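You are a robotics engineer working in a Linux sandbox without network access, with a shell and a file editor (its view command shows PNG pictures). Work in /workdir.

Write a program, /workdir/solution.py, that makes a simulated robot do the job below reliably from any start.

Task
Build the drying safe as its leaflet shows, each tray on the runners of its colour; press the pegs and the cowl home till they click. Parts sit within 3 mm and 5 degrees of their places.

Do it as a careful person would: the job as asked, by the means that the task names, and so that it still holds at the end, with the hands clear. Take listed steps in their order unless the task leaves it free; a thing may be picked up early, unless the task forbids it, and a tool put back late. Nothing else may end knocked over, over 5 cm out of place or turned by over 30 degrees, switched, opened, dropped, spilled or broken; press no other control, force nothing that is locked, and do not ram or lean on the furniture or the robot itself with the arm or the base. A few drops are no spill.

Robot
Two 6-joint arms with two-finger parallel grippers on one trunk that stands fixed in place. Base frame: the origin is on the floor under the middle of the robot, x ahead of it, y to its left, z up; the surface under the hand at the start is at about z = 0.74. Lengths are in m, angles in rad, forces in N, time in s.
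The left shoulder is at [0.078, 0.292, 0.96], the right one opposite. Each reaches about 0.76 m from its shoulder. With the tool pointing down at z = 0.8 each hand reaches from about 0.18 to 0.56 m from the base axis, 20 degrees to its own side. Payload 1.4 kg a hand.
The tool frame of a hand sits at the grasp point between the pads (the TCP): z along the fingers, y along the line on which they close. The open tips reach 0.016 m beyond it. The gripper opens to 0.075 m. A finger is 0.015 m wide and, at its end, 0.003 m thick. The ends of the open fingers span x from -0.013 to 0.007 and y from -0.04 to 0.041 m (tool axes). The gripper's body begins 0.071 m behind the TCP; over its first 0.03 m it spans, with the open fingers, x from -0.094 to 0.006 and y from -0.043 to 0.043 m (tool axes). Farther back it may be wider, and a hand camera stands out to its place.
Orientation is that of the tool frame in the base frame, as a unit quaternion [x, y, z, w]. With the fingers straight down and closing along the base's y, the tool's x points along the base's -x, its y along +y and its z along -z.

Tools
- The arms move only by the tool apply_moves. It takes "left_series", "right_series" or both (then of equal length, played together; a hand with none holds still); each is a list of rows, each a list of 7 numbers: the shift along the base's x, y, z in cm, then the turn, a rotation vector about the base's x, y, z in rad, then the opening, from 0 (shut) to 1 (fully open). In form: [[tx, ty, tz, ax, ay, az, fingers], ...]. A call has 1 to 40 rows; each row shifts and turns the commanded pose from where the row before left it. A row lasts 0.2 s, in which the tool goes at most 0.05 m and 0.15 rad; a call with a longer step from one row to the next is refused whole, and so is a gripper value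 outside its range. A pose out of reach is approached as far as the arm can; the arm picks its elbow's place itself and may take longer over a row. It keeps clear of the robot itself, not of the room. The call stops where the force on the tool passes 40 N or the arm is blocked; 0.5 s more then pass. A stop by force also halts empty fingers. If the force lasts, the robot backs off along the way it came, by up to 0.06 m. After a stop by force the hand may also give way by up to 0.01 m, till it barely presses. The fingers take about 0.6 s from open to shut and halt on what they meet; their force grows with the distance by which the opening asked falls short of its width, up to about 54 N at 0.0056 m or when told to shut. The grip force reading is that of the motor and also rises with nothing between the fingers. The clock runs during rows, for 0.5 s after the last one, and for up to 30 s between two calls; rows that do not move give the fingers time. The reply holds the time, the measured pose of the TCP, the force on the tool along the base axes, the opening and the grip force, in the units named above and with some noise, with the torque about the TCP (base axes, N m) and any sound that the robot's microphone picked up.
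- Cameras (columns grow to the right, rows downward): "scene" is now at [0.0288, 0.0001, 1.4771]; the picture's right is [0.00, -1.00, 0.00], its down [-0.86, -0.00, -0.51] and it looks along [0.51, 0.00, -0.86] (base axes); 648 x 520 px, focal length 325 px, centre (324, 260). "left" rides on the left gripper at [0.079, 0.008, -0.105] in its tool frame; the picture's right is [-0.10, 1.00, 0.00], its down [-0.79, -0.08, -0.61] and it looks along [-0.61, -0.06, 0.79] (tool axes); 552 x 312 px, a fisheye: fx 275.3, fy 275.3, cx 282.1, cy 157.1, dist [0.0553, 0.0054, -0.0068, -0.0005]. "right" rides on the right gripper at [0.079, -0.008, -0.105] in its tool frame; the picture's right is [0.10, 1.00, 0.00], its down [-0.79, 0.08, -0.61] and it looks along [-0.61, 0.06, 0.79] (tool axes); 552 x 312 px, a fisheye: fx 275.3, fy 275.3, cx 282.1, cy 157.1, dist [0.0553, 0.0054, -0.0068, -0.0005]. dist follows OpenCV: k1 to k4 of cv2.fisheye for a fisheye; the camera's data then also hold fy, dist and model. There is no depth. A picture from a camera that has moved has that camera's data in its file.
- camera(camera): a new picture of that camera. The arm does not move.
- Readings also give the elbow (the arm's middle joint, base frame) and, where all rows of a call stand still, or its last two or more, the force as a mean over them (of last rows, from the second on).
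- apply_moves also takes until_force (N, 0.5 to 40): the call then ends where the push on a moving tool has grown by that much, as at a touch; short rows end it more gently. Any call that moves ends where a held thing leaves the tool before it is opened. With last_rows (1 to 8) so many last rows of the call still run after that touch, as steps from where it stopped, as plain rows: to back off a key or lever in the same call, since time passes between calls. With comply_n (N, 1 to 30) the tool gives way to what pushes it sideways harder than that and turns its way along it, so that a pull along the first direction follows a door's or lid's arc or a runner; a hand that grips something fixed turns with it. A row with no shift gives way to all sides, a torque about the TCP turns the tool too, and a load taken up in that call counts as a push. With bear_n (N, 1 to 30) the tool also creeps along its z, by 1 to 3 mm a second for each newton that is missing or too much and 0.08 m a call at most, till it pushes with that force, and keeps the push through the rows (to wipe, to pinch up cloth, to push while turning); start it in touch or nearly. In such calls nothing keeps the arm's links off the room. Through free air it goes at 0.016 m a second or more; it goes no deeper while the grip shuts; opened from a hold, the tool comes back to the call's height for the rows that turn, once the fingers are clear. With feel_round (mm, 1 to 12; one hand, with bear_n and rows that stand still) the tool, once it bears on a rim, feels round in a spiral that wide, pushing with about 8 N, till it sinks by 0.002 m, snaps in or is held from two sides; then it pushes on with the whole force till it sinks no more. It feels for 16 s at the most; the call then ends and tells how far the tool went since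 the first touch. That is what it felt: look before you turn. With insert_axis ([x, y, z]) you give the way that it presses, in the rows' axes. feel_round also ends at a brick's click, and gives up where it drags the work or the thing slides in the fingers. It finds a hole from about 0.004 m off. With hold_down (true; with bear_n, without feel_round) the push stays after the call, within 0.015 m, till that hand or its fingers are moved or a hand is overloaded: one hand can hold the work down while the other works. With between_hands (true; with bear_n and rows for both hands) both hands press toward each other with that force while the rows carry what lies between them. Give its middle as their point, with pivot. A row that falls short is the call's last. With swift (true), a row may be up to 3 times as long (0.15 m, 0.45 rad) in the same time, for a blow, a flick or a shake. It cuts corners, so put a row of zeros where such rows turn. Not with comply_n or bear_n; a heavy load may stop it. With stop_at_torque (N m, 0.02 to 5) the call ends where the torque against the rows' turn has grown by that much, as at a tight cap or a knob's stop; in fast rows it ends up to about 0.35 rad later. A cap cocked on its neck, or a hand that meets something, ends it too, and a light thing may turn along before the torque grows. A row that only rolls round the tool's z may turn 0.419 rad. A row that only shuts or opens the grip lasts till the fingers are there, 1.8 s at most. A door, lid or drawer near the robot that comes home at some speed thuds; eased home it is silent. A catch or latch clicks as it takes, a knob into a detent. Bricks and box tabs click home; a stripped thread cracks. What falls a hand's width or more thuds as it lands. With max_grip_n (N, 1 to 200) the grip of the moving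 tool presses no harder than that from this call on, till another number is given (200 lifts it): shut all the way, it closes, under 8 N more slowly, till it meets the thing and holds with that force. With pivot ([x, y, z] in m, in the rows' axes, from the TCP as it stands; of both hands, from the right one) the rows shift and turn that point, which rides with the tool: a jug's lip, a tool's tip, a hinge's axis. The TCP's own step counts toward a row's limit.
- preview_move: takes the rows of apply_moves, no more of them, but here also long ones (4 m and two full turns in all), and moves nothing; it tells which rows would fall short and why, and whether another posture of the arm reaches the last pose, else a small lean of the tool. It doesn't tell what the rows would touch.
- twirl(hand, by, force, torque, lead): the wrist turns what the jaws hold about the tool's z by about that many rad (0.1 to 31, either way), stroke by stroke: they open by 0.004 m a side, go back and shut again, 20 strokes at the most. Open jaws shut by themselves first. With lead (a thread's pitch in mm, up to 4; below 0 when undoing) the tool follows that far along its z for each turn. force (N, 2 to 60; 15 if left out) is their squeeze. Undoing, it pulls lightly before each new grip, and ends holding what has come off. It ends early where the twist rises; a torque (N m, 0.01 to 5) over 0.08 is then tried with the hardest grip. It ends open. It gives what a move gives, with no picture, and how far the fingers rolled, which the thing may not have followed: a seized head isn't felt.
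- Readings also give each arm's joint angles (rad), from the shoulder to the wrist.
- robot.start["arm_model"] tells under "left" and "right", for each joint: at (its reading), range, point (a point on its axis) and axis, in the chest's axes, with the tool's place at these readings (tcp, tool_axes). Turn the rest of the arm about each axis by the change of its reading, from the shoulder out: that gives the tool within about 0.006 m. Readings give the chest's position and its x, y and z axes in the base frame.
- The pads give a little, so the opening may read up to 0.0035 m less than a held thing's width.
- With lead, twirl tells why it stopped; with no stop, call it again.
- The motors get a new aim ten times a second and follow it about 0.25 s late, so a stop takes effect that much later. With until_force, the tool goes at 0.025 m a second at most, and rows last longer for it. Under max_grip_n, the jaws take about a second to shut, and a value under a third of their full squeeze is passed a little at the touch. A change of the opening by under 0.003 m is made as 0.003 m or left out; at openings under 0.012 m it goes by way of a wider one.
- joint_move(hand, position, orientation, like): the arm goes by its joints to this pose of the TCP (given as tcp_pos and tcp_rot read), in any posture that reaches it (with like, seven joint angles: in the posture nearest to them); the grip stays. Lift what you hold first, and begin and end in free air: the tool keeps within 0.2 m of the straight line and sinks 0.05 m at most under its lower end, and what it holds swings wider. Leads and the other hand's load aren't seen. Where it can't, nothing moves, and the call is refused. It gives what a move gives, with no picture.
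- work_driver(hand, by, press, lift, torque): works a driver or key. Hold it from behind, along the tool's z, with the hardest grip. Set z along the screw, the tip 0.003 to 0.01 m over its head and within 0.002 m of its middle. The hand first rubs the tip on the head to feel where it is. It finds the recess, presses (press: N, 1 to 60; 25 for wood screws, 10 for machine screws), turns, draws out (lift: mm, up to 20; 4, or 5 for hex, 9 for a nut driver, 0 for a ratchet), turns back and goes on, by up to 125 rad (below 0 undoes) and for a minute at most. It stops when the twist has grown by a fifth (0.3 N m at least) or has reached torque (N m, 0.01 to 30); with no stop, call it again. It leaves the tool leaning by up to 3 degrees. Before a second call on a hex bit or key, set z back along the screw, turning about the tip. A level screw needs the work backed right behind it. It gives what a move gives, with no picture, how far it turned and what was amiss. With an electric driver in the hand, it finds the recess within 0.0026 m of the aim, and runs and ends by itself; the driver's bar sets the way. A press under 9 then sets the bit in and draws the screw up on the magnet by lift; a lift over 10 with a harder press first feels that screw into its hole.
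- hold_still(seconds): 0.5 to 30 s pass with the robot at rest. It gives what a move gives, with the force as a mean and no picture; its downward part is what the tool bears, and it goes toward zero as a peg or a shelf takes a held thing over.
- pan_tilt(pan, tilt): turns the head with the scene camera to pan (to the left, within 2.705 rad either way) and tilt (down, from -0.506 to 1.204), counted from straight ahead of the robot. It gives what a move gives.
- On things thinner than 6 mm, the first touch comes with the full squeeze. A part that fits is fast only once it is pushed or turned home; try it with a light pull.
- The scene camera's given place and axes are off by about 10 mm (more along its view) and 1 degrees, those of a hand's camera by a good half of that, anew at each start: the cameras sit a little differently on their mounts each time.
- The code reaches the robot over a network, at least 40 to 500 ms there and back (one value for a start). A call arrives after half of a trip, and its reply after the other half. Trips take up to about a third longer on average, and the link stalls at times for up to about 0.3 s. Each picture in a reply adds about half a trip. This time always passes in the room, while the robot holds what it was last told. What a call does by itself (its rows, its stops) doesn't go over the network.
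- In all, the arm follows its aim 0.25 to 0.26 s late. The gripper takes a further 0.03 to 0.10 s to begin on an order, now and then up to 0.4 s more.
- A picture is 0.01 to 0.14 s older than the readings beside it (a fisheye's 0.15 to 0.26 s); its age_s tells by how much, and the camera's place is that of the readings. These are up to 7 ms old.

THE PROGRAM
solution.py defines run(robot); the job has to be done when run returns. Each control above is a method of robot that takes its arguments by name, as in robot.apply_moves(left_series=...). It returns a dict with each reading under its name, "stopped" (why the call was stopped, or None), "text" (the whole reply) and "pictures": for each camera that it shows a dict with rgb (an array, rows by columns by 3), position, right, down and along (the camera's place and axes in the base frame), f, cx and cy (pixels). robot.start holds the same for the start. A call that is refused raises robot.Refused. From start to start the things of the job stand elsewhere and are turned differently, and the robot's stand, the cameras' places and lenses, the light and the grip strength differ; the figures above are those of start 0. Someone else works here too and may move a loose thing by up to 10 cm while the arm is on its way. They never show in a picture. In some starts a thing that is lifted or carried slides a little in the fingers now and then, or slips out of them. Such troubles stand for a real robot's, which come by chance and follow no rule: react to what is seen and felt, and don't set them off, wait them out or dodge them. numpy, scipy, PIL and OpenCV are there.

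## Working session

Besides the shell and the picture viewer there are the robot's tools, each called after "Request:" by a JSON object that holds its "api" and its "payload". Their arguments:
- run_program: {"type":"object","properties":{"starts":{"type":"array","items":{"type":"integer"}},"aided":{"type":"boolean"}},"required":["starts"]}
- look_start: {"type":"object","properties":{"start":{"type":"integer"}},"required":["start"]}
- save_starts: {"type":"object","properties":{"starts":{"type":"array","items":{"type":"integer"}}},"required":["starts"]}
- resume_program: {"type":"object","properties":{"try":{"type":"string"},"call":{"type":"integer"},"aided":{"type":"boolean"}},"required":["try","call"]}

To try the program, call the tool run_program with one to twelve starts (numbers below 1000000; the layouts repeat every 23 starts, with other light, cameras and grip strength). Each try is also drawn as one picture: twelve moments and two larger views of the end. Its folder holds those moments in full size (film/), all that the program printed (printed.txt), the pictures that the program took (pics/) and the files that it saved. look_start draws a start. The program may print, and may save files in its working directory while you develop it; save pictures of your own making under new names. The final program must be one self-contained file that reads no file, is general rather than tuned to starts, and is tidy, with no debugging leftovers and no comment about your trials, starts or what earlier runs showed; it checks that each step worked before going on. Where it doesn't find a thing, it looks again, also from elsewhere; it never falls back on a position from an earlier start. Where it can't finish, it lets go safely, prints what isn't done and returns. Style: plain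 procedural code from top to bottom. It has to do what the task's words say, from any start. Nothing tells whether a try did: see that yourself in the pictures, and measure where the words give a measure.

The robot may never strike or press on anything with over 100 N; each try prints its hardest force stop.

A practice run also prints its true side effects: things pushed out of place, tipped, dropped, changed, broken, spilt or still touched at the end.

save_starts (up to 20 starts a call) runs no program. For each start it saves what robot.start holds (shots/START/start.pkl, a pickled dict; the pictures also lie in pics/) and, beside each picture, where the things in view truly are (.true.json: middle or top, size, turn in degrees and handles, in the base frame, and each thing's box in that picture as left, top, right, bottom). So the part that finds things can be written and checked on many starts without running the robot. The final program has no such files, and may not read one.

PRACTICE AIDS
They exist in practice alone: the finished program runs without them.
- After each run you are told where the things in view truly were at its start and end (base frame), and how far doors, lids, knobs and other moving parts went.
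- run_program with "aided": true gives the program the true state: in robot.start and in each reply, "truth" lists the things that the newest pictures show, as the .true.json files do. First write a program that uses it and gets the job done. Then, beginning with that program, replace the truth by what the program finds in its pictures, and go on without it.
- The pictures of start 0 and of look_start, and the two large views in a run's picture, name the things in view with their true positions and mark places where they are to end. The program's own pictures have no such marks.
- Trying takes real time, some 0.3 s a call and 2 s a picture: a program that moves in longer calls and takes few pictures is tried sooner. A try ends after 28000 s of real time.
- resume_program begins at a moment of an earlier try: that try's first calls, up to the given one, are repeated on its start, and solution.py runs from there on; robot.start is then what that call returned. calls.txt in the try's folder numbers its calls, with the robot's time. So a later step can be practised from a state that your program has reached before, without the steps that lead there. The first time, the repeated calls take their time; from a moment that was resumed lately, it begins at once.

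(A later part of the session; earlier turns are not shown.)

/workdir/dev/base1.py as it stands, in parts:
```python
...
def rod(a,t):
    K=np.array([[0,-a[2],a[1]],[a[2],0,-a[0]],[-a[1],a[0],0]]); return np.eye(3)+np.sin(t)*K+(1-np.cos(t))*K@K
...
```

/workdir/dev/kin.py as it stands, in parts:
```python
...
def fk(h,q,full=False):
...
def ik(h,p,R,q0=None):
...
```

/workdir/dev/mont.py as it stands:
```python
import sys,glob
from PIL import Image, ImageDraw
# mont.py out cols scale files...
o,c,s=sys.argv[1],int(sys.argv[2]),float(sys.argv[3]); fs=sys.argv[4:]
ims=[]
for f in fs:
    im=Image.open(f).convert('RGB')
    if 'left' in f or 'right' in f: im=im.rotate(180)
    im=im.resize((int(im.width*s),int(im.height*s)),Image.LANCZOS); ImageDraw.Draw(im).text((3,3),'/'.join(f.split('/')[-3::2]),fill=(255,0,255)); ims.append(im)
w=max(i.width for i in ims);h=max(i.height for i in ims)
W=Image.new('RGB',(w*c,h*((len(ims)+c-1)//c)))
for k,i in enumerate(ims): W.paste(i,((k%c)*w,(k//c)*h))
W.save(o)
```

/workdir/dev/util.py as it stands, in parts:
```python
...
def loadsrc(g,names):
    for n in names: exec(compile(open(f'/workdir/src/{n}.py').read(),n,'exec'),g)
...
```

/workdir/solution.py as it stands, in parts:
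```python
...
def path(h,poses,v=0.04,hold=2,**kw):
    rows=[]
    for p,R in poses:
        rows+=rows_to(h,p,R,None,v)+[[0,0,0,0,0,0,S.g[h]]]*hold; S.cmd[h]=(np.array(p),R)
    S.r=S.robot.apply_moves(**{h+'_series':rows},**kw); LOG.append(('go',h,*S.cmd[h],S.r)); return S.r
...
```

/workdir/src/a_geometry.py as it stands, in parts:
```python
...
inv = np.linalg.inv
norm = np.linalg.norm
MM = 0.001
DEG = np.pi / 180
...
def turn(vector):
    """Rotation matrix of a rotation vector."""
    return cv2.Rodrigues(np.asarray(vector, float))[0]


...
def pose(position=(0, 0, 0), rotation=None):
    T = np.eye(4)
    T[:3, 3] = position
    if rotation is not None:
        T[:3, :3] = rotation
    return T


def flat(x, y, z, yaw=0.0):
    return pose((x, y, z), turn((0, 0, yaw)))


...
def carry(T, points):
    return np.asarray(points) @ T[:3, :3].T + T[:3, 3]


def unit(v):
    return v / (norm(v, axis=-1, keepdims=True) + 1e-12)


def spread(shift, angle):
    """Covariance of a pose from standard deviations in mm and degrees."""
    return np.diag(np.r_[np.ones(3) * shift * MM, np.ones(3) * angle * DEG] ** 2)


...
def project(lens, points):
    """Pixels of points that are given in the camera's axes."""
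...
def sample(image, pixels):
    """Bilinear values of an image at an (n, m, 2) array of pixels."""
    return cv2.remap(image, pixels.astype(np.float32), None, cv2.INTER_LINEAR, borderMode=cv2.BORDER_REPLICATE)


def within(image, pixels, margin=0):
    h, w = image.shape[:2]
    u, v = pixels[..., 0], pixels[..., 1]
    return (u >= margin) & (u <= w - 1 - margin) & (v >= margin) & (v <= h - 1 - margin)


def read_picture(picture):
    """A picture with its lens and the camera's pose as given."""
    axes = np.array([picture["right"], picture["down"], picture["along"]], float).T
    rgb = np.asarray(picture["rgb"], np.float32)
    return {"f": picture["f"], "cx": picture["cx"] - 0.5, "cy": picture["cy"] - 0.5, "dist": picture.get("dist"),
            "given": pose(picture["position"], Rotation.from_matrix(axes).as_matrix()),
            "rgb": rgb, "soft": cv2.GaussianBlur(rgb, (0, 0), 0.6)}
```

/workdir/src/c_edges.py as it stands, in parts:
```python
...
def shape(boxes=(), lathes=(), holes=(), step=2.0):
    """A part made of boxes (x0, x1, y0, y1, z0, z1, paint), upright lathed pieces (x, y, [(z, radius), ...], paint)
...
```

Request:
{"api": "run_program", "payload": {"starts": [0], "aided": true}}

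```text
start 0: the program ran to its end; ended at 148 s after 72 calls; force stops 1, the hardest at 42 N; side effects: none; picture: runs/008_start0/film.png
truly, at the start (base frame, m): mesh screen middle [0.538, -0.227, 0.799], turned 17.0 degrees; mesh screen middle [0.549, -0.261, 0.799], turned 17.0 degrees; mesh screen middle [0.56, -0.296, 0.799], turned 17.0 degrees; mesh screen middle [0.57, -0.33, 0.799], turned 17.0 degrees; root drying tray middle [0.577, 0.158, 0.751], turned -80.0 degrees; leaf drying tray middle [0.353, 0.312, 0.751], turned -113.0 degrees; flower drying tray middle [0.37, 0.026, 0.751], turned -120.0 degrees; safe roof middle [0.357, -0.304, 0.757], turned -91.0 degrees; roof peg middle [0.494, 0.338, 0.76], turned -111.0 degrees; roof peg middle [0.477, 0.294, 0.76], turned -111.0 degrees; vent cowl middle [0.648, 0.286, 0.755], turned -84.0 degrees; peg block middle [0.485, 0.316, 0.751], turned -111.0 degrees; top board middle [0.537, -0.62, 0.76], turned 0.0 degrees; screen stand middle [0.554, -0.279, 0.758], turned -73.0 degrees; corrugated card middle [0.537, -0.706, 0.756], turned 0.0 degrees
truly, at the end (base frame, m): mesh screen middle [0.538, -0.227, 0.799], turned 17.0 degrees; mesh screen middle [0.549, -0.261, 0.799], turned 17.0 degrees; mesh screen middle [0.56, -0.296, 0.799], turned 17.0 degrees; mesh screen middle [0.57, -0.33, 0.799], turned 17.0 degrees; root drying tray middle [0.577, 0.158, 0.751], turned -80.0 degrees; leaf drying tray middle [0.353, 0.312, 0.751], turned -113.0 degrees; flower drying tray middle [0.37, 0.026, 0.751], turned -120.0 degrees; safe roof middle [0.357, -0.304, 0.757], turned -91.0 degrees; roof peg middle [0.494, 0.338, 0.76], turned -111.0 degrees; roof peg middle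 [0.477, 0.294, 0.76], turned -111.0 degrees; vent cowl middle [0.648, 0.286, 0.755], turned -84.0 degrees; screen stand middle [0.554, -0.279, 0.758], turned -73.0 degrees; peg block middle [0.485, 0.316, 0.751], turned -111.0 degrees; drying safe leaflet middle [0.782, -0.118, 0.873], turned -94.0 degrees; hopper lid middle [0.412, 0.515, 0.749], turned -90.0 degrees; spacer ring middle [0.512, 0.505, 0.744], turned -90.0 degrees
  10.8 -11.6  12.7  -6.4   1.1]
0.9 [ 0.5 -0.6 -2.9] [-3.3  5.6 -2.8  3.1 -3.2 -1.6]
1.2 [ 1.1 -1.2 -3.7] [ -4.9   8.5  -2.9   2.6  -6.  -10.2]
0.9 [ 0.2 -1.1 -3.3] [-2.3  7.6 -1.6  3.  -3.2 -1.6]
0.6 [ 0.1 -1.1 -1. ] [-3.7 -0.3  2.5  0.6 -5.4 -1.9]
0.3 [ 1.1 -1.4 -1.8] [ -4.1   9.9 -12.3  11.2  -5.6  -2.3]
0 [ 0.5 -0.4 -3. ] [ -1.5  11.  -10.2   8.7  -1.9  -0.7]
-2 [ 0.8 -0.8 -5.2] [-4.2 11.5 -3.4  3.4 -3.3 -2.1]
2 [ 0.5 -1.6 -3.8] [-3.9  5.4  4.1 -1.  -5.4 -2.2]
0 [-0.3 -1.4 -3.7] [ -3.5  -3.   15.8 -11.2  -6.9  -6.7]
0 [ 1.2 -1.5 -2.8] [-4.5  7.  -7.2  6.8 -8.9 -7.7]
0 [ 0.6 -0.9 -2.8] [-3.5  6.  -1.2  1.8 -5.9 -6.7]
0.3 [ 0.9 -0.6 -3.4] [-4.  12.  -8.6  8.9 -4.1 -0.1]
0.6 [ 0.7 -0.7 -3.5] [-2.5  7.   0.1  0.1 -0.4 -1.6]
0.9 [ 0.6 -0.7 -4.2] [-3.   6.   3.9 -2.8 -0.7 -2. ]
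1.2 [ 1.7 -1.8 -2.9] [-5.5  8.9 -5.4  3.3 -2.9 -2.5]
0.9 [ 0.8 -1.4 -3.4] [-5.   3.9  4.  -2.9 -6.7 -6. ]
0.6 [ 1.2 -0.9 -3.4] [ -4.5  10.9 -10.7   7.   -6.4  -5.6]
0.3 [ 0.7 -1.1 -2.7] [-4.  -1.  10.5 -8.2 -4.1 -3.1]
0 [ 1.  -1.3 -3. ] [-3.5  7.  -3.2  2.7 -3.9 -4.7]
-2 [ 0.9 -1.  -2.5] [-3.3  6.8 -5.6  5.5 -2.1  0.3]
2 [ 0.9 -1.  -2.9] [-4.8  6.1 -0.7  0.9 -7.6 -7.7]
0 [ 0.6 -2.  -3.7] [-4.5  4.   3.8 -0.2 -3.9 -2.7]
down [ 0.9 -1.7 -2.8]
down [ 0.3 -1.5 -2.8]
down [-0.3 -1.5 -2.7]
down [ 0.2 -1.2 -2. ]
down [ 0.2 -1.  -1.7]
down [ 0.  -1.6 -2.2]
down [-0.1 -1.1 -1.3]
down [-0.2 -0.8 -1.2]
0.785 [470.9 -49.6 788.8] [ 0.  -0.5  0. ] [0.6, 0.2, 0.6] None
0.775 [470.9 -50.  779.2] [ 0.  -0.5  0. ] [-0.4, 0.0, 1.5] None
0.77 [471.1 -49.8 773.6] [ 0.  -0.5  0. ] [-0.1, 0.1, 0.2] None
0.765 [471.4 -49.3 770.7] [ 0.  -0.5  0. ] [-0.4, -1.8, 2.6] None
0.755 [471.3 -49.4 770.1] [ 0.  -0.5  0. ] [-3.6, -2.1, 7.7] None
0.745 [471.4 -49.6 769.6] [-0.  -0.5  0.1] [-5.1, -2.3, 11.9] None
0.725 [471.2 -49.3 768.7] [-0.7 -0.9  0.5] [-10.7, -5.1, 20.8] None
0.705 [471.1 -48.9 767. ] [-2.  -1.2  1.1] [-17.3, -6.9, 31.0] None
0.68 [470.5 -52.7 770.7] [-4.2 -1.   1.5] [0.0, 0.5, 1.8] stopped in row 4 (right hand): the force on the tool passed its limit at 42 N (the readings are from after the stop); the commanded pose is now the measured one
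["right joints allow a turn about the tool's z of: [1.571, -2.618]", 'stops so far: 1, the hardest at 42 N', 'stopped in row 4 (right hand): the force on the tool passed its limit at 42 N (the readings are from after the stop); the commanded pose is now the measured one']
after [470.7 -52.3 770.8] [-0.7, 0.1, 3.3]
up 140 [468.3 -50.5 897.5] [-1.5, -1.2, -1.0] None
```

```bash
cd /workdir; head -8 runs/008_start0/printed.txt; ls runs/008_start0/pics | grep png | tr '\n' ' '; P=runs/008_start0/pics; python dev/mont.py out/a.png 2 1.4 $(ls $P/*left.png | sed -n 2,5p); python - <<'E'
import pickle,numpy as np
L=pickle.load(open('/workdir/runs/008_start0/log.pkl','rb'))
print([round(l[-1]['clock'],1) for l in L if l[0]=='go'])
print(L[-3][-1]['text'] if L[-3][0]=='go' else '')
E
```

```text
s [ 1. -1.  1. -1.  1.  1.] [ 0.  -0.3  4.5 -4.2  0.   0. ]
0 [ 0.2 -0.9 -2.9] [-3.5  0.1  6.7 -4.2 -5.9 -2.7]
0 [ 1.2 -1.6 -2.7] [-4.5  6.1 -1.3  1.8 -5.9 -4.7]
0.3 [ 0.7 -0.7 -2.3] [ -4.1   9.9 -12.5  11.3  -5.6  -0.3]
0.6 [ 0.1 -0.6 -2.6] [ -2.7  10.8 -11.6  12.7  -6.4   1.1]
0.9 [ 0.5 -0.6 -2.9] [-3.3  5.6 -2.8  3.1 -3.2 -1.6]
1.2 [ 1.1 -1.2 -3.7] [ -4.9   8.5  -2.9   2.6  -6.  -10.2]
0.9 [ 0.2 -1.1 -3.3] [-2.3  7.6 -1.6  3.  -3.2 -1.6]
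000_left.png 000_right.png 000_scene.png 006_left.png 007_scene.png 010_left.png 011_scene.png 014_left.png 015_scene.png 018_left.png 019_scene.png 077_right.png 082_right.png 087_right.png 090_right.png [2.4, 4.5, 7.6, 8.9, 12.2, 13.5, 17.6, 18.9, 22.3, 23.6, 27.6, 29.7, 32.6, 35.5, 38.4, 41.4, 44.3, 47.2, 50.1, 53.0, 56.0, 58.9, 61.6, 64.6, 67.3, 70.2, 73.1, 76.0, 79.0, 81.9, 84.8, 87.7, 90.7, 93.6, 96.5, 99.4, 102.2, 105.1, 106.6, 108.1, 109.6, 111.1, 112.6, 114.2, 115.7, 117.2, 118.7, 120.2, 121.5, 123.8, 126.6, 128.5, 130.4, 133.1, 135.3, 137.8, 140.9, 142.5, 145.0]
clock: 142.5
left_tcp_pos: [0.3389, 0.2487, 0.9803]
left_tcp_rot: [0.168, 0.951, -0.045, 0.257]
left_ft_force: [0.1, -0.9, 1.2]
left_moment: [0.04, 0.0, 0.01]
left_opening: 0.075
left_finger_force: 0.0
left_joint angles: [0.15, -0.269, 0.0, 2.096, 0.796, 1.471, -0.175]
left_elbow: [0.0102, 0.307, 1.214]
right_tcp_pos: [0.4705, -0.0527, 0.7707]
right_tcp_rot: [-0.022, 0.963, -0.032, 0.267]
right_ft_force: [0.0, 0.5, 1.8]
right_moment: [-0.03, 0.02, 0.0]
right_opening: 0.0
right_finger_force: 0.0
right_joint angles: [0.62, 0.785, 0.0, 1.632, 0.295, 1.918, 0.497]
right_elbow: [0.2279, -0.1801, 1.1469]
right joints allow a turn about the tool's z of: [1.571, -2.618]
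chest position: [-0.0001, 0.0, 0.96]
chest axes: [[1.0, 0.0, 0.0], [0.0, 1.0, 0.0], [0.0, 0.0, 1.0]]
head pan, tilt: [0.002, 1.038]
stops so far: 1, the hardest at 42 N
stopped in row 4 (right hand): the force on the tool passed its limit at 42 N (the readings are from after the stop); the commanded pose is now the measured one
```

View /workdir/out/a.png

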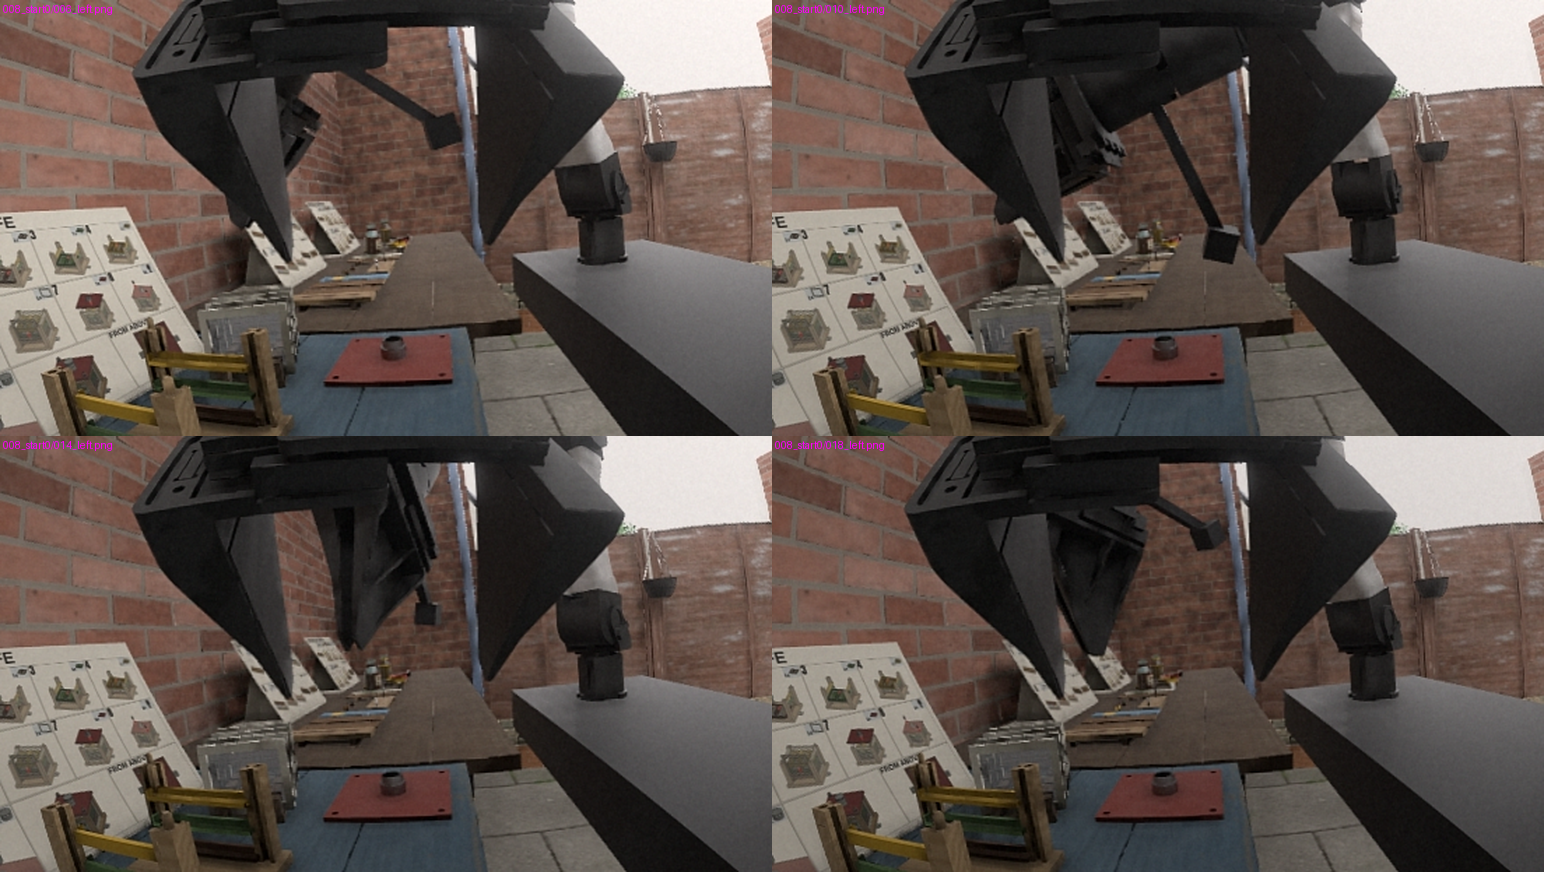

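```bash
cd /workdir
cat > /tmp/a.py <<'E'
import sys; sys.path.insert(0,'/workdir/dev')
from util import *
import kin
from scipy.spatial.transform import Rotation as Rot
L=pickle.load(open('/workdir/runs/007_start0/log.pkl','rb'))
prev=None;n=0
for l in L:
    if l[0]!='go': continue
    h,p,R,r=l[1:]
    q=np.array(r[h+'_joint angles'])[kin.J]; qc,_,_=kin.ik(h,np.array(p),R,q)
    a,A=kin.fk(h,q); Q=Rot.from_quat(r[h+'_tcp_rot']).as_matrix()
    n+=1
    if n<12 or 44<n<62: print(h[0],np.array(p)*1000,(np.array(r[h+'_tcp_pos'])-p)*1000,((q-qc)*1000).round(),'fk-read',(a-r[h+'_tcp_pos'])*1000,Rot.from_matrix(A@Q.T).as_rotvec()*1000,r['clock'])
E
python /tmp/a.py
```

```text
l [360. 360. 950.] [ 0.  -0.9  2.3] [ 6. -5. -3.  5.  7. 11.] fk-read [-0.32 -0.25 -0.24] [ 1.31 -0.24 -1.66] 1.9
l [360. 360. 950.] [-0.2 -0.7  2.3] [ 4. -5. -3.  5.  7. 13.] fk-read [-0.24  0.06 -0.24] [-0.93 -0.25  0.03] 3.1
l [360. 360. 950.] [-0.8 -0.3  0.4] [ 3. -5.  4.  0.  4.  4.] fk-read [-0.28 -0.27 -0.14] [-0.89  1.19 -0.24] 5.0
l [360. 360. 950.] [-0.7 -0.4  0.4] [ 4. -5.  4. -2.  4.  4.] fk-read [ 0.16 -0.37 -0.1 ] [-0.5  -0.77 -1.24] 6.9
l [360. 360. 950.] [-0.6 -0.5  0.4] [ 4. -5.  4. -2.  5.  4.] fk-read [ 0.03 -0.11 -0.1 ] [ 0.45 -0.59 -0.98] 8.8
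l [480. 300. 970.] [-0.8  3.1  2.8] [-4. -9. -4. 10.  8. -2.] fk-read [0.16 0.08 0.29] [ 1.22 -0.83 -0.33] 11.8
l [480. 300. 970.] [-1.2  0.   1.1] [ 3. -8.  1.  5.  8.  2.] fk-read [0.09 0.04 0.41] [ 0.77 -1.28  1.19] 13.3
l [480. 300. 970.] [-1.1  0.   1.2] [ 3. -8.  1.  3.  8.  2.] fk-read [0.31 0.06 0.68] [ 0.17 -3.21 -1.53] 15.2
l [480. 300. 970.] [-1.1  0.   1.1] [ 3. -8.  1.  3.  8.  2.] fk-read [0.31 0.06 0.78] [-0.82 -3.12  0.2 ] 17.2
l [480. 300. 970.] [-1.1 -0.1  1.1] [ 3. -8.  3.  3.  8.  2.] fk-read [-0.2   0.12 -0.06] [-0.96 -1.13  0.2 ] 19.1
l [500. 250. 930.] [-1.9  0.6  0.3] [ -0. -10.  13.  -7.   4.   7.] fk-read [-0.18  0.01 -0.14] [ 1.17  1.84 -0.13] 21.2
r [478. -70. 930.] [-2.2  1.4  1.7] [ 6. -4. -3.  9.  1.  3.] fk-read [-0.29  0.53  0.43] [-0.12  0.54  1.16] 88.2
r [477. -70. 930.] [-1.1  1.   1.9] [ 3.  0. -9.  9.  0.  2.] fk-read [0.48 0.34 0.35] [ 0.89 -1.19 -0.84] 89.9
r [476. -70. 930.] [-0.7  1.3  1.3] [  4.   4. -10.   9.  -0.   1.] fk-read [-0.04  0.48 -0.48] [ 1.49 -0.37  1.55] 91.0
r [475. -70. 930.] [-0.2  0.3 -0.2] [  1.   7. -10.  10.  -1.   0.] fk-read [-0.14  0.03 -0.33] [-0.36  1.13 -0.49] 92.2
r [474. -70. 930.] [ 0.   0.9 -1.2] [  2.  10. -15.  12.  -1.  -1.] fk-read [-0.02  0.13  0.37] [ 1.68  0.26 -0.05] 93.3
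r [472. -70. 930.] [ 0.1  0.9 -1.1] [  0.  12. -15.  12.  -2.  -1.] fk-read [ 0.23 -0.19 -0.18] [ 2.17 -0.68 -0.9 ] 95.0
r [470. -70. 930.] [ 0.   0.2 -1.9] [  0.  11. -11.  11.  -3.  -3.] fk-read [-0.38  0.   -0.41] [0.64 1.9  1.09] 96.1
r [466. -70. 930.] [ 0.5 -0.4 -0.5] [ -1.   7. -13.  13.  -5.  -5.] fk-read [-0.7   0.65  0.38] [ 1.45 -0.64  1.94] 97.9
r [462. -70. 930.] [ 0.   0.8 -1. ] [ -0.  12. -15.  13.  -5.  -4.] fk-read [ 0.07 -0.22 -0.41] [-1.58  1.18  1.19] 99.6
r [463. -70. 930.] [-0.4  0.  -1.3] [-1.  8. -9. 11. -4. -3.] fk-read [-0.07 -0.23 -0.11] [-1.55  0.76 -0.64] 101.3
r [464. -70. 930.] [-1.4  0.2 -1.2] [ 0.  5. -4.  9. -4. -2.] fk-read [-0.07 -0.43 -0.21] [-1.55  0.76 -0.64] 102.4
r [465. -70. 930.] [-1.7 -0.2 -0.7] [-1.  1. -0.  8. -3. -1.] fk-read [ 0.13 -0.57 -0.09] [-0.98 -0.57 -0.87] 103.5
r [466. -70. 930.] [-0.4  0.4  1.3] [ 0.  0. -6.  6. -3.  0.] fk-read [ 0.17  0.23 -0.03] [0.07 0.14 0.81] 104.7
r [468. -70. 930.] [-0.8  1.1  2. ] [ 2. -3. -3.  5. -2.  2.] fk-read [-0.16 -0.3  -0.22] [-1.77 -0.96  0.28] 106.4
r [470. -70. 930.] [-1.1  1.4  1.2] [ 4. -3. -1.  4. -1.  2.] fk-read [-0.47  0.13  0.11] [-2.6  -1.12  2.1 ] 107.5
r [470. -66. 930.] [0.2 0.7 2.4] [-1. -2. -5.  4. -4. -2.] fk-read [-0.05 -0.35 -0.11] [-0.11 -0.19  0.3 ] 109.3
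r [470. -62. 930.] [-0.5 -0.1  1.4] [-1. -4.  1.  1. -5. -3.] fk-read [0.25 0.03 0.36] [ 1.15  0.31 -1.79] 111.0
```

```bash
cd /workdir; cat > src/d_parts.py <<'E'


# ---------------------------------------------------------------- the kit and the hand, in mm

BENCH = 0.74
RUNNERS = {"root tray": 23.7, "leaf tray": 53.8, "flower tray": 83.8}
BASE_TOP, POST_TOP, GROOVE, CORNER = 13.2, 113.9, 66.1, 67.5
SCREEN_HEIGHT, ROOF_TOP, COLLAR_TOP, PEG_SHAFT = 99.0, 7.8, 23.8, 20.0
STAND_SLOTS, STAND_FLOOR = (54, 18, -18, -54), 10.0
SIDES = (1, -1)


def frame_shape():
    boxes, dowels, holes = [(-82.8, 82.8, -82.8, 82.8, 0, BASE_TOP, 0)], [], []
    for sx in SIDES:
        for sy in SIDES:
            for x0, x1, y0, y1 in ((60.1, 75, 60.1, 75), (55.1, 62.6, 55.1, 62.6), (55.1, 60.1, 69.6, 75),
                                   (69.6, 75, 55.1, 60.1)):
                boxes.append((sx * x0, sx * x1, sy * y0, sy * y1, BASE_TOP, POST_TOP, 0))
            if sx == sy:
                holes.append((sx * CORNER, sy * CORNER, POST_TOP, 4.1))
            else:
                dowels.append((sx * CORNER, sy * CORNER, [(POST_TOP, 3.8), (POST_TOP + 9.2, 3.8), (POST_TOP + 11.7, 2.3)], 0))
    for paint, z in enumerate(RUNNERS.values(), 1):
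        for s in SIDES:
            boxes += [(-59.8, 59.8, s * 45.1, s * 55.1, z - 4.7, z, paint),
                      (-55.1, 55.1, s * 55.1, s * 60.1, z - 4.7, z + 7, paint),
                      (59.8, 61.8, s * 45.1, s * 55.1, z - 4.7, z + 7, paint)]
    return shape(boxes, dowels, holes)


def tray_shape():
    boxes = [(-58, 58, -54, 54, 0, 0.3, 2), (-39.7, 39.7, -5.8, 5.8, 0.3, 23, 1)]
    for s in SIDES:
        boxes += [(-58, 58, s * 49.1, s * 54, 0, 12.8, 1), (s * 53.1, s * 58, -54, 54, 0, 12.8, 1)]
    return shape(boxes)


def screen_shape():
    boxes = [(-59, 59, -3, 3, 0, 11.8, 1), (-59, 59, -3, 3, SCREEN_HEIGHT - 11.8, SCREEN_HEIGHT, 1)]
    return shape(boxes + [(s * 48.1, s * 59, -3, 3, 0, SCREEN_HEIGHT, 1) for s in SIDES])


def stand_shape():
    ends = [75] + [y + s * 3.6 for y in STAND_SLOTS for s in SIDES] + [-75]
    combs = [(s * 27.3, s * 42.7, y0, y1, STAND_FLOOR, 36, 1) for s in SIDES for y0, y1 in zip(ends[::2], ends[1::2])]
    return shape([(-45, 45, -75, 75, 0, STAND_FLOOR, 1)] + combs)


def roof_shape():
    spigot = (0, 0, [(ROOF_TOP, 18), (COLLAR_TOP, 18), (COLLAR_TOP + 0.01, 13.9), (34, 13.9)], 2)
    holes = [(a * CORNER, b * CORNER, ROOF_TOP, 4.2) for a in SIDES for b in SIDES] + [(0, 0, 34, 10.8)]
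    return shape([(-80, 80, -80, 80, 0, ROOF_TOP, 1)], [spigot], holes)


SHAPES = {
    "frame": frame_shape(), "tray": tray_shape(), "screen": screen_shape(), "stand": stand_shape(), "roof": roof_shape(),
    "block": shape([(-20, 20, -42.5, 42.5, 0, 22, 1)]),
    "peg": shape(lathes=[(0, 0, [(0, 2.5), (3, 4), (PEG_SHAFT - 0.01, 4), (PEG_SHAFT, 8), (30.4, 8), (36, 5.5)], 1)], step=1.5),
    "cowl": shape(lathes=[(0, 0, [(0, 18.4), (17.4, 18.4), (20.49, 18.4), (20.5, 21), (21, 21), (30, 0.1)], 1)]),
}

MOUNTS = {"left": pose(np.array([79.13, 7.88, -105.41]) * MM, turn(np.array([-28.42, -31.37, 91.78]) * DEG)),
          "right": pose(np.array([79.2, -7.73, -104.04]) * MM, turn(np.array([-30.56, -27.7, 81.1]) * DEG))}
HANDS = {"left": 1, "right": -1}
FULL_OPENING = 0.075
FINGER_TIP = [(6.5, 7.3, -11.1), (6, 5.6, 0), (6.2, 2.6, 16), (6.2, 0, 16), (-5.4, 0, 16.1), (-22.1, 0, -5)]
FINGERS = ([(-40, 24.7, -65.8), (4, 24.7, -66.1), (5.9, 23.6, -49.5), *FINGER_TIP, (-35.2, 0, -29)],
           [(-40, 25.4, -60.6), (5.9, 25.4, -60.5), (6.5, 25, -52.9), *FINGER_TIP, (-45.1, 0, -40)])
RACK = [(4, -11, -61.3), (4, -33, -61.3)]


def on_finger(points, side, opening):
    """Tool-frame places, in m, of points given in mm from the pad of the finger on this side."""
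    return (np.array(points, float) * MM + [0, opening / 2, 0]) * [1, side, 1]


def finger_shape(hand, opening):
    """The outlines of a hand's fingers as its own camera sees them."""
    side = HANDS[hand]
    lines = [on_finger(FINGERS[0], side, opening), on_finger(RACK, side, opening), on_finger(FINGERS[1], -side, opening)]
    points, along = [], []
    for line in lines:
        for a, b in zip(line[:-1], line[1:]):
            n = max(2, int(norm(b - a) / MM))
            points.append(a + (np.arange(n)[:, None] + 0.5) / n * (b - a))
            along.append(np.tile(unit(b - a), (n, 1)))
    points = np.vstack(points)
    return {"low": [], "lathes": [], "points": points, "along": np.vstack(along), "out": 0 * points}


def finger_mask(view, hand, mount, opening):
    """The pixels of a hand camera that its own gripper covers."""
    side = HANDS[hand]
    back = [(6.3, 0, 16), (6.3, 2.6, 16), (6.3, 7.3, -11), (6.3, 24, -50), (6.3, 25, -66), (6.3, 0, -66)]
    faces = [on_finger([(4, 25, -61), (4, -37, -61), (4, -37, -85), (4, 25, -85)], side, opening),
             on_finger([(4, 42, -70), (4, -42, -70), (4, -42, -95), (4, 42, -95)], 1, 0)]
    for s, finger in zip((side, -side), FINGERS):
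        faces += [on_finger(finger + [(-55, 0, -55)], s, opening), on_finger(back, s, opening)]
    mask = np.zeros(view["rgb"].shape[:2], np.uint8)
    for face in faces:
        rim = np.vstack([np.linspace(a, b, 6) for a, b in zip(face, np.roll(face, 1, 0))])
        cv2.fillPoly(mask, [np.round(project(view, carry(inv(mount), rim))).astype(np.int32)], 1)
    return cv2.dilate(mask, np.ones((5, 5), np.uint8)) > 0


@functools.lru_cache(maxsize=None)
def hand_shape(hand, opening_mm):
    """Boxes round the fingers, the gripper's body, the wrist and the camera on its rod."""
    half, y = opening_mm / 2, 8 * HANDS[hand]
    boxes = [(-94, 6, -43, 43, -101, -62, 0), (-80, -8, -36, 36, -205, -101, 0),
             (66, 104, y - 14, y + 14, -132, -96, 0), (-8, 66, y - 8, y + 8, -145, -112, 0)]
    for s in SIDES:
        for far, thick, z0, z1 in ((-12, 4.2, 8, 16), (-18, 5.6, 0, 8), (-26, 7.3, -11, 0), (-35, 13, -24, -11),
                                   (-44, 19, -37, -24), (-55, 25, -62, -37)):
            boxes.append((far, 6.3, s * half, s * (half + thick), z0, z1, 0))
    return shape(boxes, step=7.0)
E
sed -i '1i import functools\n' src/a_geometry.py
cat > dev/t10.py <<'E'
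from util import *
G=globals(); loadsrc(G,['a_geometry','c_edges','d_parts'])
def grid(xs,ys,z): return np.array([(x,y,z) for x in xs for y in ys],float)
L=np.linspace
rim=np.vstack([grid(L(-55,55,6),[-51.5,51.5],13),grid([-55.5,55.5],L(-35,35,4),13),grid(L(-35,35,6),[0],23)])
PT={'root drying tray':('tray',rim),'leaf drying tray':('tray',rim),'flower drying tray':('tray',rim),'safe roof':('roof',grid(L(-60,60,4),L(-55,55,4),8)),
 'peg block':('block',np.vstack([grid([-14,14],L(-36,36,5),22),grid([0],[-5,5],22)])),'vent cowl':('cowl',grid([-9,0,9],[-9,0,9],26)),'mesh screen':('screen',np.vstack([grid(L(-50,50,6),[0],98)])),'screen stand':('stand',grid([-35],[-66,-36,0,36,66],36))}
def feat(c,ref):
    l=np.log(c+6)-np.log(ref+6); return np.c_[l[:,0]-l[:,1],l[:,2]-l[:,1],l.mean(1)]
S={}; refs=[]
def collect(v,cam,truth,tag):
    g=grid(L(.3,.7,40),L(-.4,.45,80),.74); px=project(v,carry(inv(cam),g)); ok=within(v['rgb'],px,2)&(carry(inv(cam),g)[:,2]>0.02); c=sample(v['soft'],px[ok][None])[0]
    b=np.log((c[:,2]+6)/(c[:,0]+6)); ref=np.median(c[b>0.6*np.percentile(b,90)],0); refs.append(ref); S.setdefault(('bench',tag),[]).append(feat(c[b>0.3*np.percentile(b,90)][::20],ref))
    items=[(t['name'],flat(*t['centre'][:2],t['foot_top_z'][0],(t['yaw']+(0 if 'mesh' in t['name'] else 90))*DEG)) for t in truth if t['name'] in PT and 'box' in t]
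    fr=flat(.527,-.05,.74); f=fit(v,SHAPES['frame'],inv(cam)@fr,spread([12,12,12],[1,1,2]))
    if f and f['quality']>.4:
        for n,p in(('wood',grid(L(-60,20,4),L(-25,25,3),13)),('runner',grid(L(-45,45,5),[-51,51],84))): S.setdefault((n,tag),[]).append(feat(sample(v['soft'],project(v,carry(f['pose'],p*MM))[None])[0],ref))
        cam=fr@inv(f['pose'])
    for n,T in items:
        k,p=PT[n]; f=fit(v,SHAPES[k],inv(cam)@T,spread([3,3,2] if tag=='s' else 6,[.5,.5,1] if tag=='s' else 2))
        if not f or f['quality']<.3: continue
        px=project(v,carry(f['pose'],p*MM))
        if not within(v['rgb'],px).all(): continue
        S.setdefault((n,tag),[]).append(feat(sample(v['soft'],px[None])[0],ref))
for s in range(23):
    d=pickle.load(open(f'/workdir/shots/{s}/start.pkl','rb')); v=read_picture(d['pictures']['scene'])
    collect(v,v['given'],json.load(open(f'/workdir/shots/{s}/pics/000_scene.true.json'))['things'],'s')
    for h in HANDS:
        v=read_picture(d['pictures'][h]); v['hidden']=finger_mask(v,h,MOUNTS[h],.075)
        try: collect(v,v['given'],json.load(open(f'/workdir/shots/{s}/pics/000_{h}.true.json'))['things'],'h')
        except Exception as e: pass
for k in sorted(S):
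    a=np.vstack(S[k]); m=np.array([np.median(x,0) for x in S[k] if len(x)]); print(f'{k[0]:20s}',k[1],len(m),np.median(a,0),1.48*np.median(np.abs(a-np.median(a,0)),0),'per-pic range',m.min(0),m.max(0))
r=np.array(refs); print(np.nanmin(r,0),np.nanmax(r,0))
E
cd dev; export OMP_NUM_THREADS=1; time python t10.py 2>&1 | grep -v Warn
```

```text
bench                h 46 [ 0.   -0.   -0.01] [0.02 0.01 0.11] per-pic range [-0.01 -0.01 -0.11] [0.01 0.01 0.04]
bench                s 23 [ 0.   -0.   -0.01] [0.02 0.01 0.16] per-pic range [-0.   -0.01 -0.07] [0.01 0.   0.03]
flower drying tray   h 27 [ 0.31 -0.67  0.13] [0.05 0.21 0.13] per-pic range [-0.01 -0.74 -0.21] [0.34 0.   0.26]
flower drying tray   s 23 [ 0.3  -0.53  0.2 ] [0.03 0.12 0.13] per-pic range [ 0.27 -0.6   0.03] [ 0.32 -0.41  0.3 ]
leaf drying tray     h 23 [-0.05 -0.38 -0.07] [0.04 0.08 0.1 ] per-pic range [-0.07 -0.41 -0.16] [ 0.   -0.16  0.02]
leaf drying tray     s 23 [-0.03 -0.32 -0.02] [0.03 0.08 0.11] per-pic range [-0.04 -0.35 -0.17] [-0.01 -0.3   0.05]
mesh screen          h 81 [ 0.18 -0.15  0.41] [0.02 0.03 0.32] per-pic range [ 0.13 -0.18 -0.54] [ 0.32 -0.08  0.76]
mesh screen          s 88 [ 0.17 -0.14  0.69] [0.02 0.03 0.09] per-pic range [ 0.11 -0.25 -0.5 ] [ 0.25 -0.08  0.83]
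peg block            h 11 [ 0.19 -0.12 -0.22] [0.05 0.04 0.19] per-pic range [ 0.16 -0.23 -0.38] [ 0.3  -0.1   0.07]
peg block            s 15 [ 0.28 -0.22  0.01] [0.02 0.03 0.17] per-pic range [ 0.17 -0.23 -0.26] [ 0.29 -0.09  0.1 ]
root drying tray     h 41 [ 0.3  -0.22 -0.29] [0.07 0.1  0.14] per-pic range [ 0.13 -0.48 -0.41] [ 0.35 -0.09 -0.17]
root drying tray     s 23 [ 0.28 -0.18 -0.29] [0.05 0.05 0.15] per-pic range [ 0.18 -0.21 -0.39] [ 0.31 -0.11 -0.2 ]
runner               h 38 [ 0.36 -0.87 -0.2 ] [0.03 0.13 0.16] per-pic range [ 0.16 -0.95 -0.42] [ 0.38 -0.09 -0.03]
runner               s 23 [ 0.38 -0.97 -0.24] [0.01 0.11 0.14] per-pic range [ 0.37 -1.09 -0.42] [ 0.4  -0.87 -0.13]
safe roof            h 25 [ 0.71 -0.16 -0.12] [0.04 0.01 0.08] per-pic range [ 0.69 -0.17 -0.2 ] [ 0.73 -0.16 -0.01]
safe roof            s 23 [ 0.72 -0.17 -0.09] [0.04 0.01 0.07] per-pic range [ 0.69 -0.18 -0.15] [ 0.73 -0.16 -0.03]
screen stand         h 13 [ 0.19 -0.16 -0.19] [0.04 0.08 0.16] per-pic range [ 0.17 -0.24 -0.31] [ 0.29 -0.1   0.1 ]
screen stand         s 11 [ 0.21 -0.19 -0.11] [0.07 0.07 0.26] per-pic range [ 0.16 -0.24 -0.4 ] [ 0.3  -0.11  0.38]
vent cowl            h 24 [ 0.15 -0.09  0.16] [0.03 0.02 0.14] per-pic range [ 0.04 -0.12 -0.3 ] [ 0.18 -0.03  0.28]
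vent cowl            s 21 [ 0.16 -0.1   0.18] [0.02 0.01 0.25] per-pic range [ 0.14 -0.11 -0.22] [ 0.21 -0.08  0.36]
wood                 h 38 [ 0.33 -0.38 -0.  ] [0.02 0.02 0.15] per-pic range [ 0.17 -0.39 -0.37] [ 0.33 -0.1   0.06]
wood                 s 23 [ 0.34 -0.39  0.03] [0.01 0.02 0.07] per-pic range [ 0.33 -0.4  -0.05] [ 0.34 -0.38  0.12]
[75.63 92.53 96.9 ] [136.44 149.94 157.53]
real	1m0.564s
user	0m58.418s
sys	0m1.936s
```

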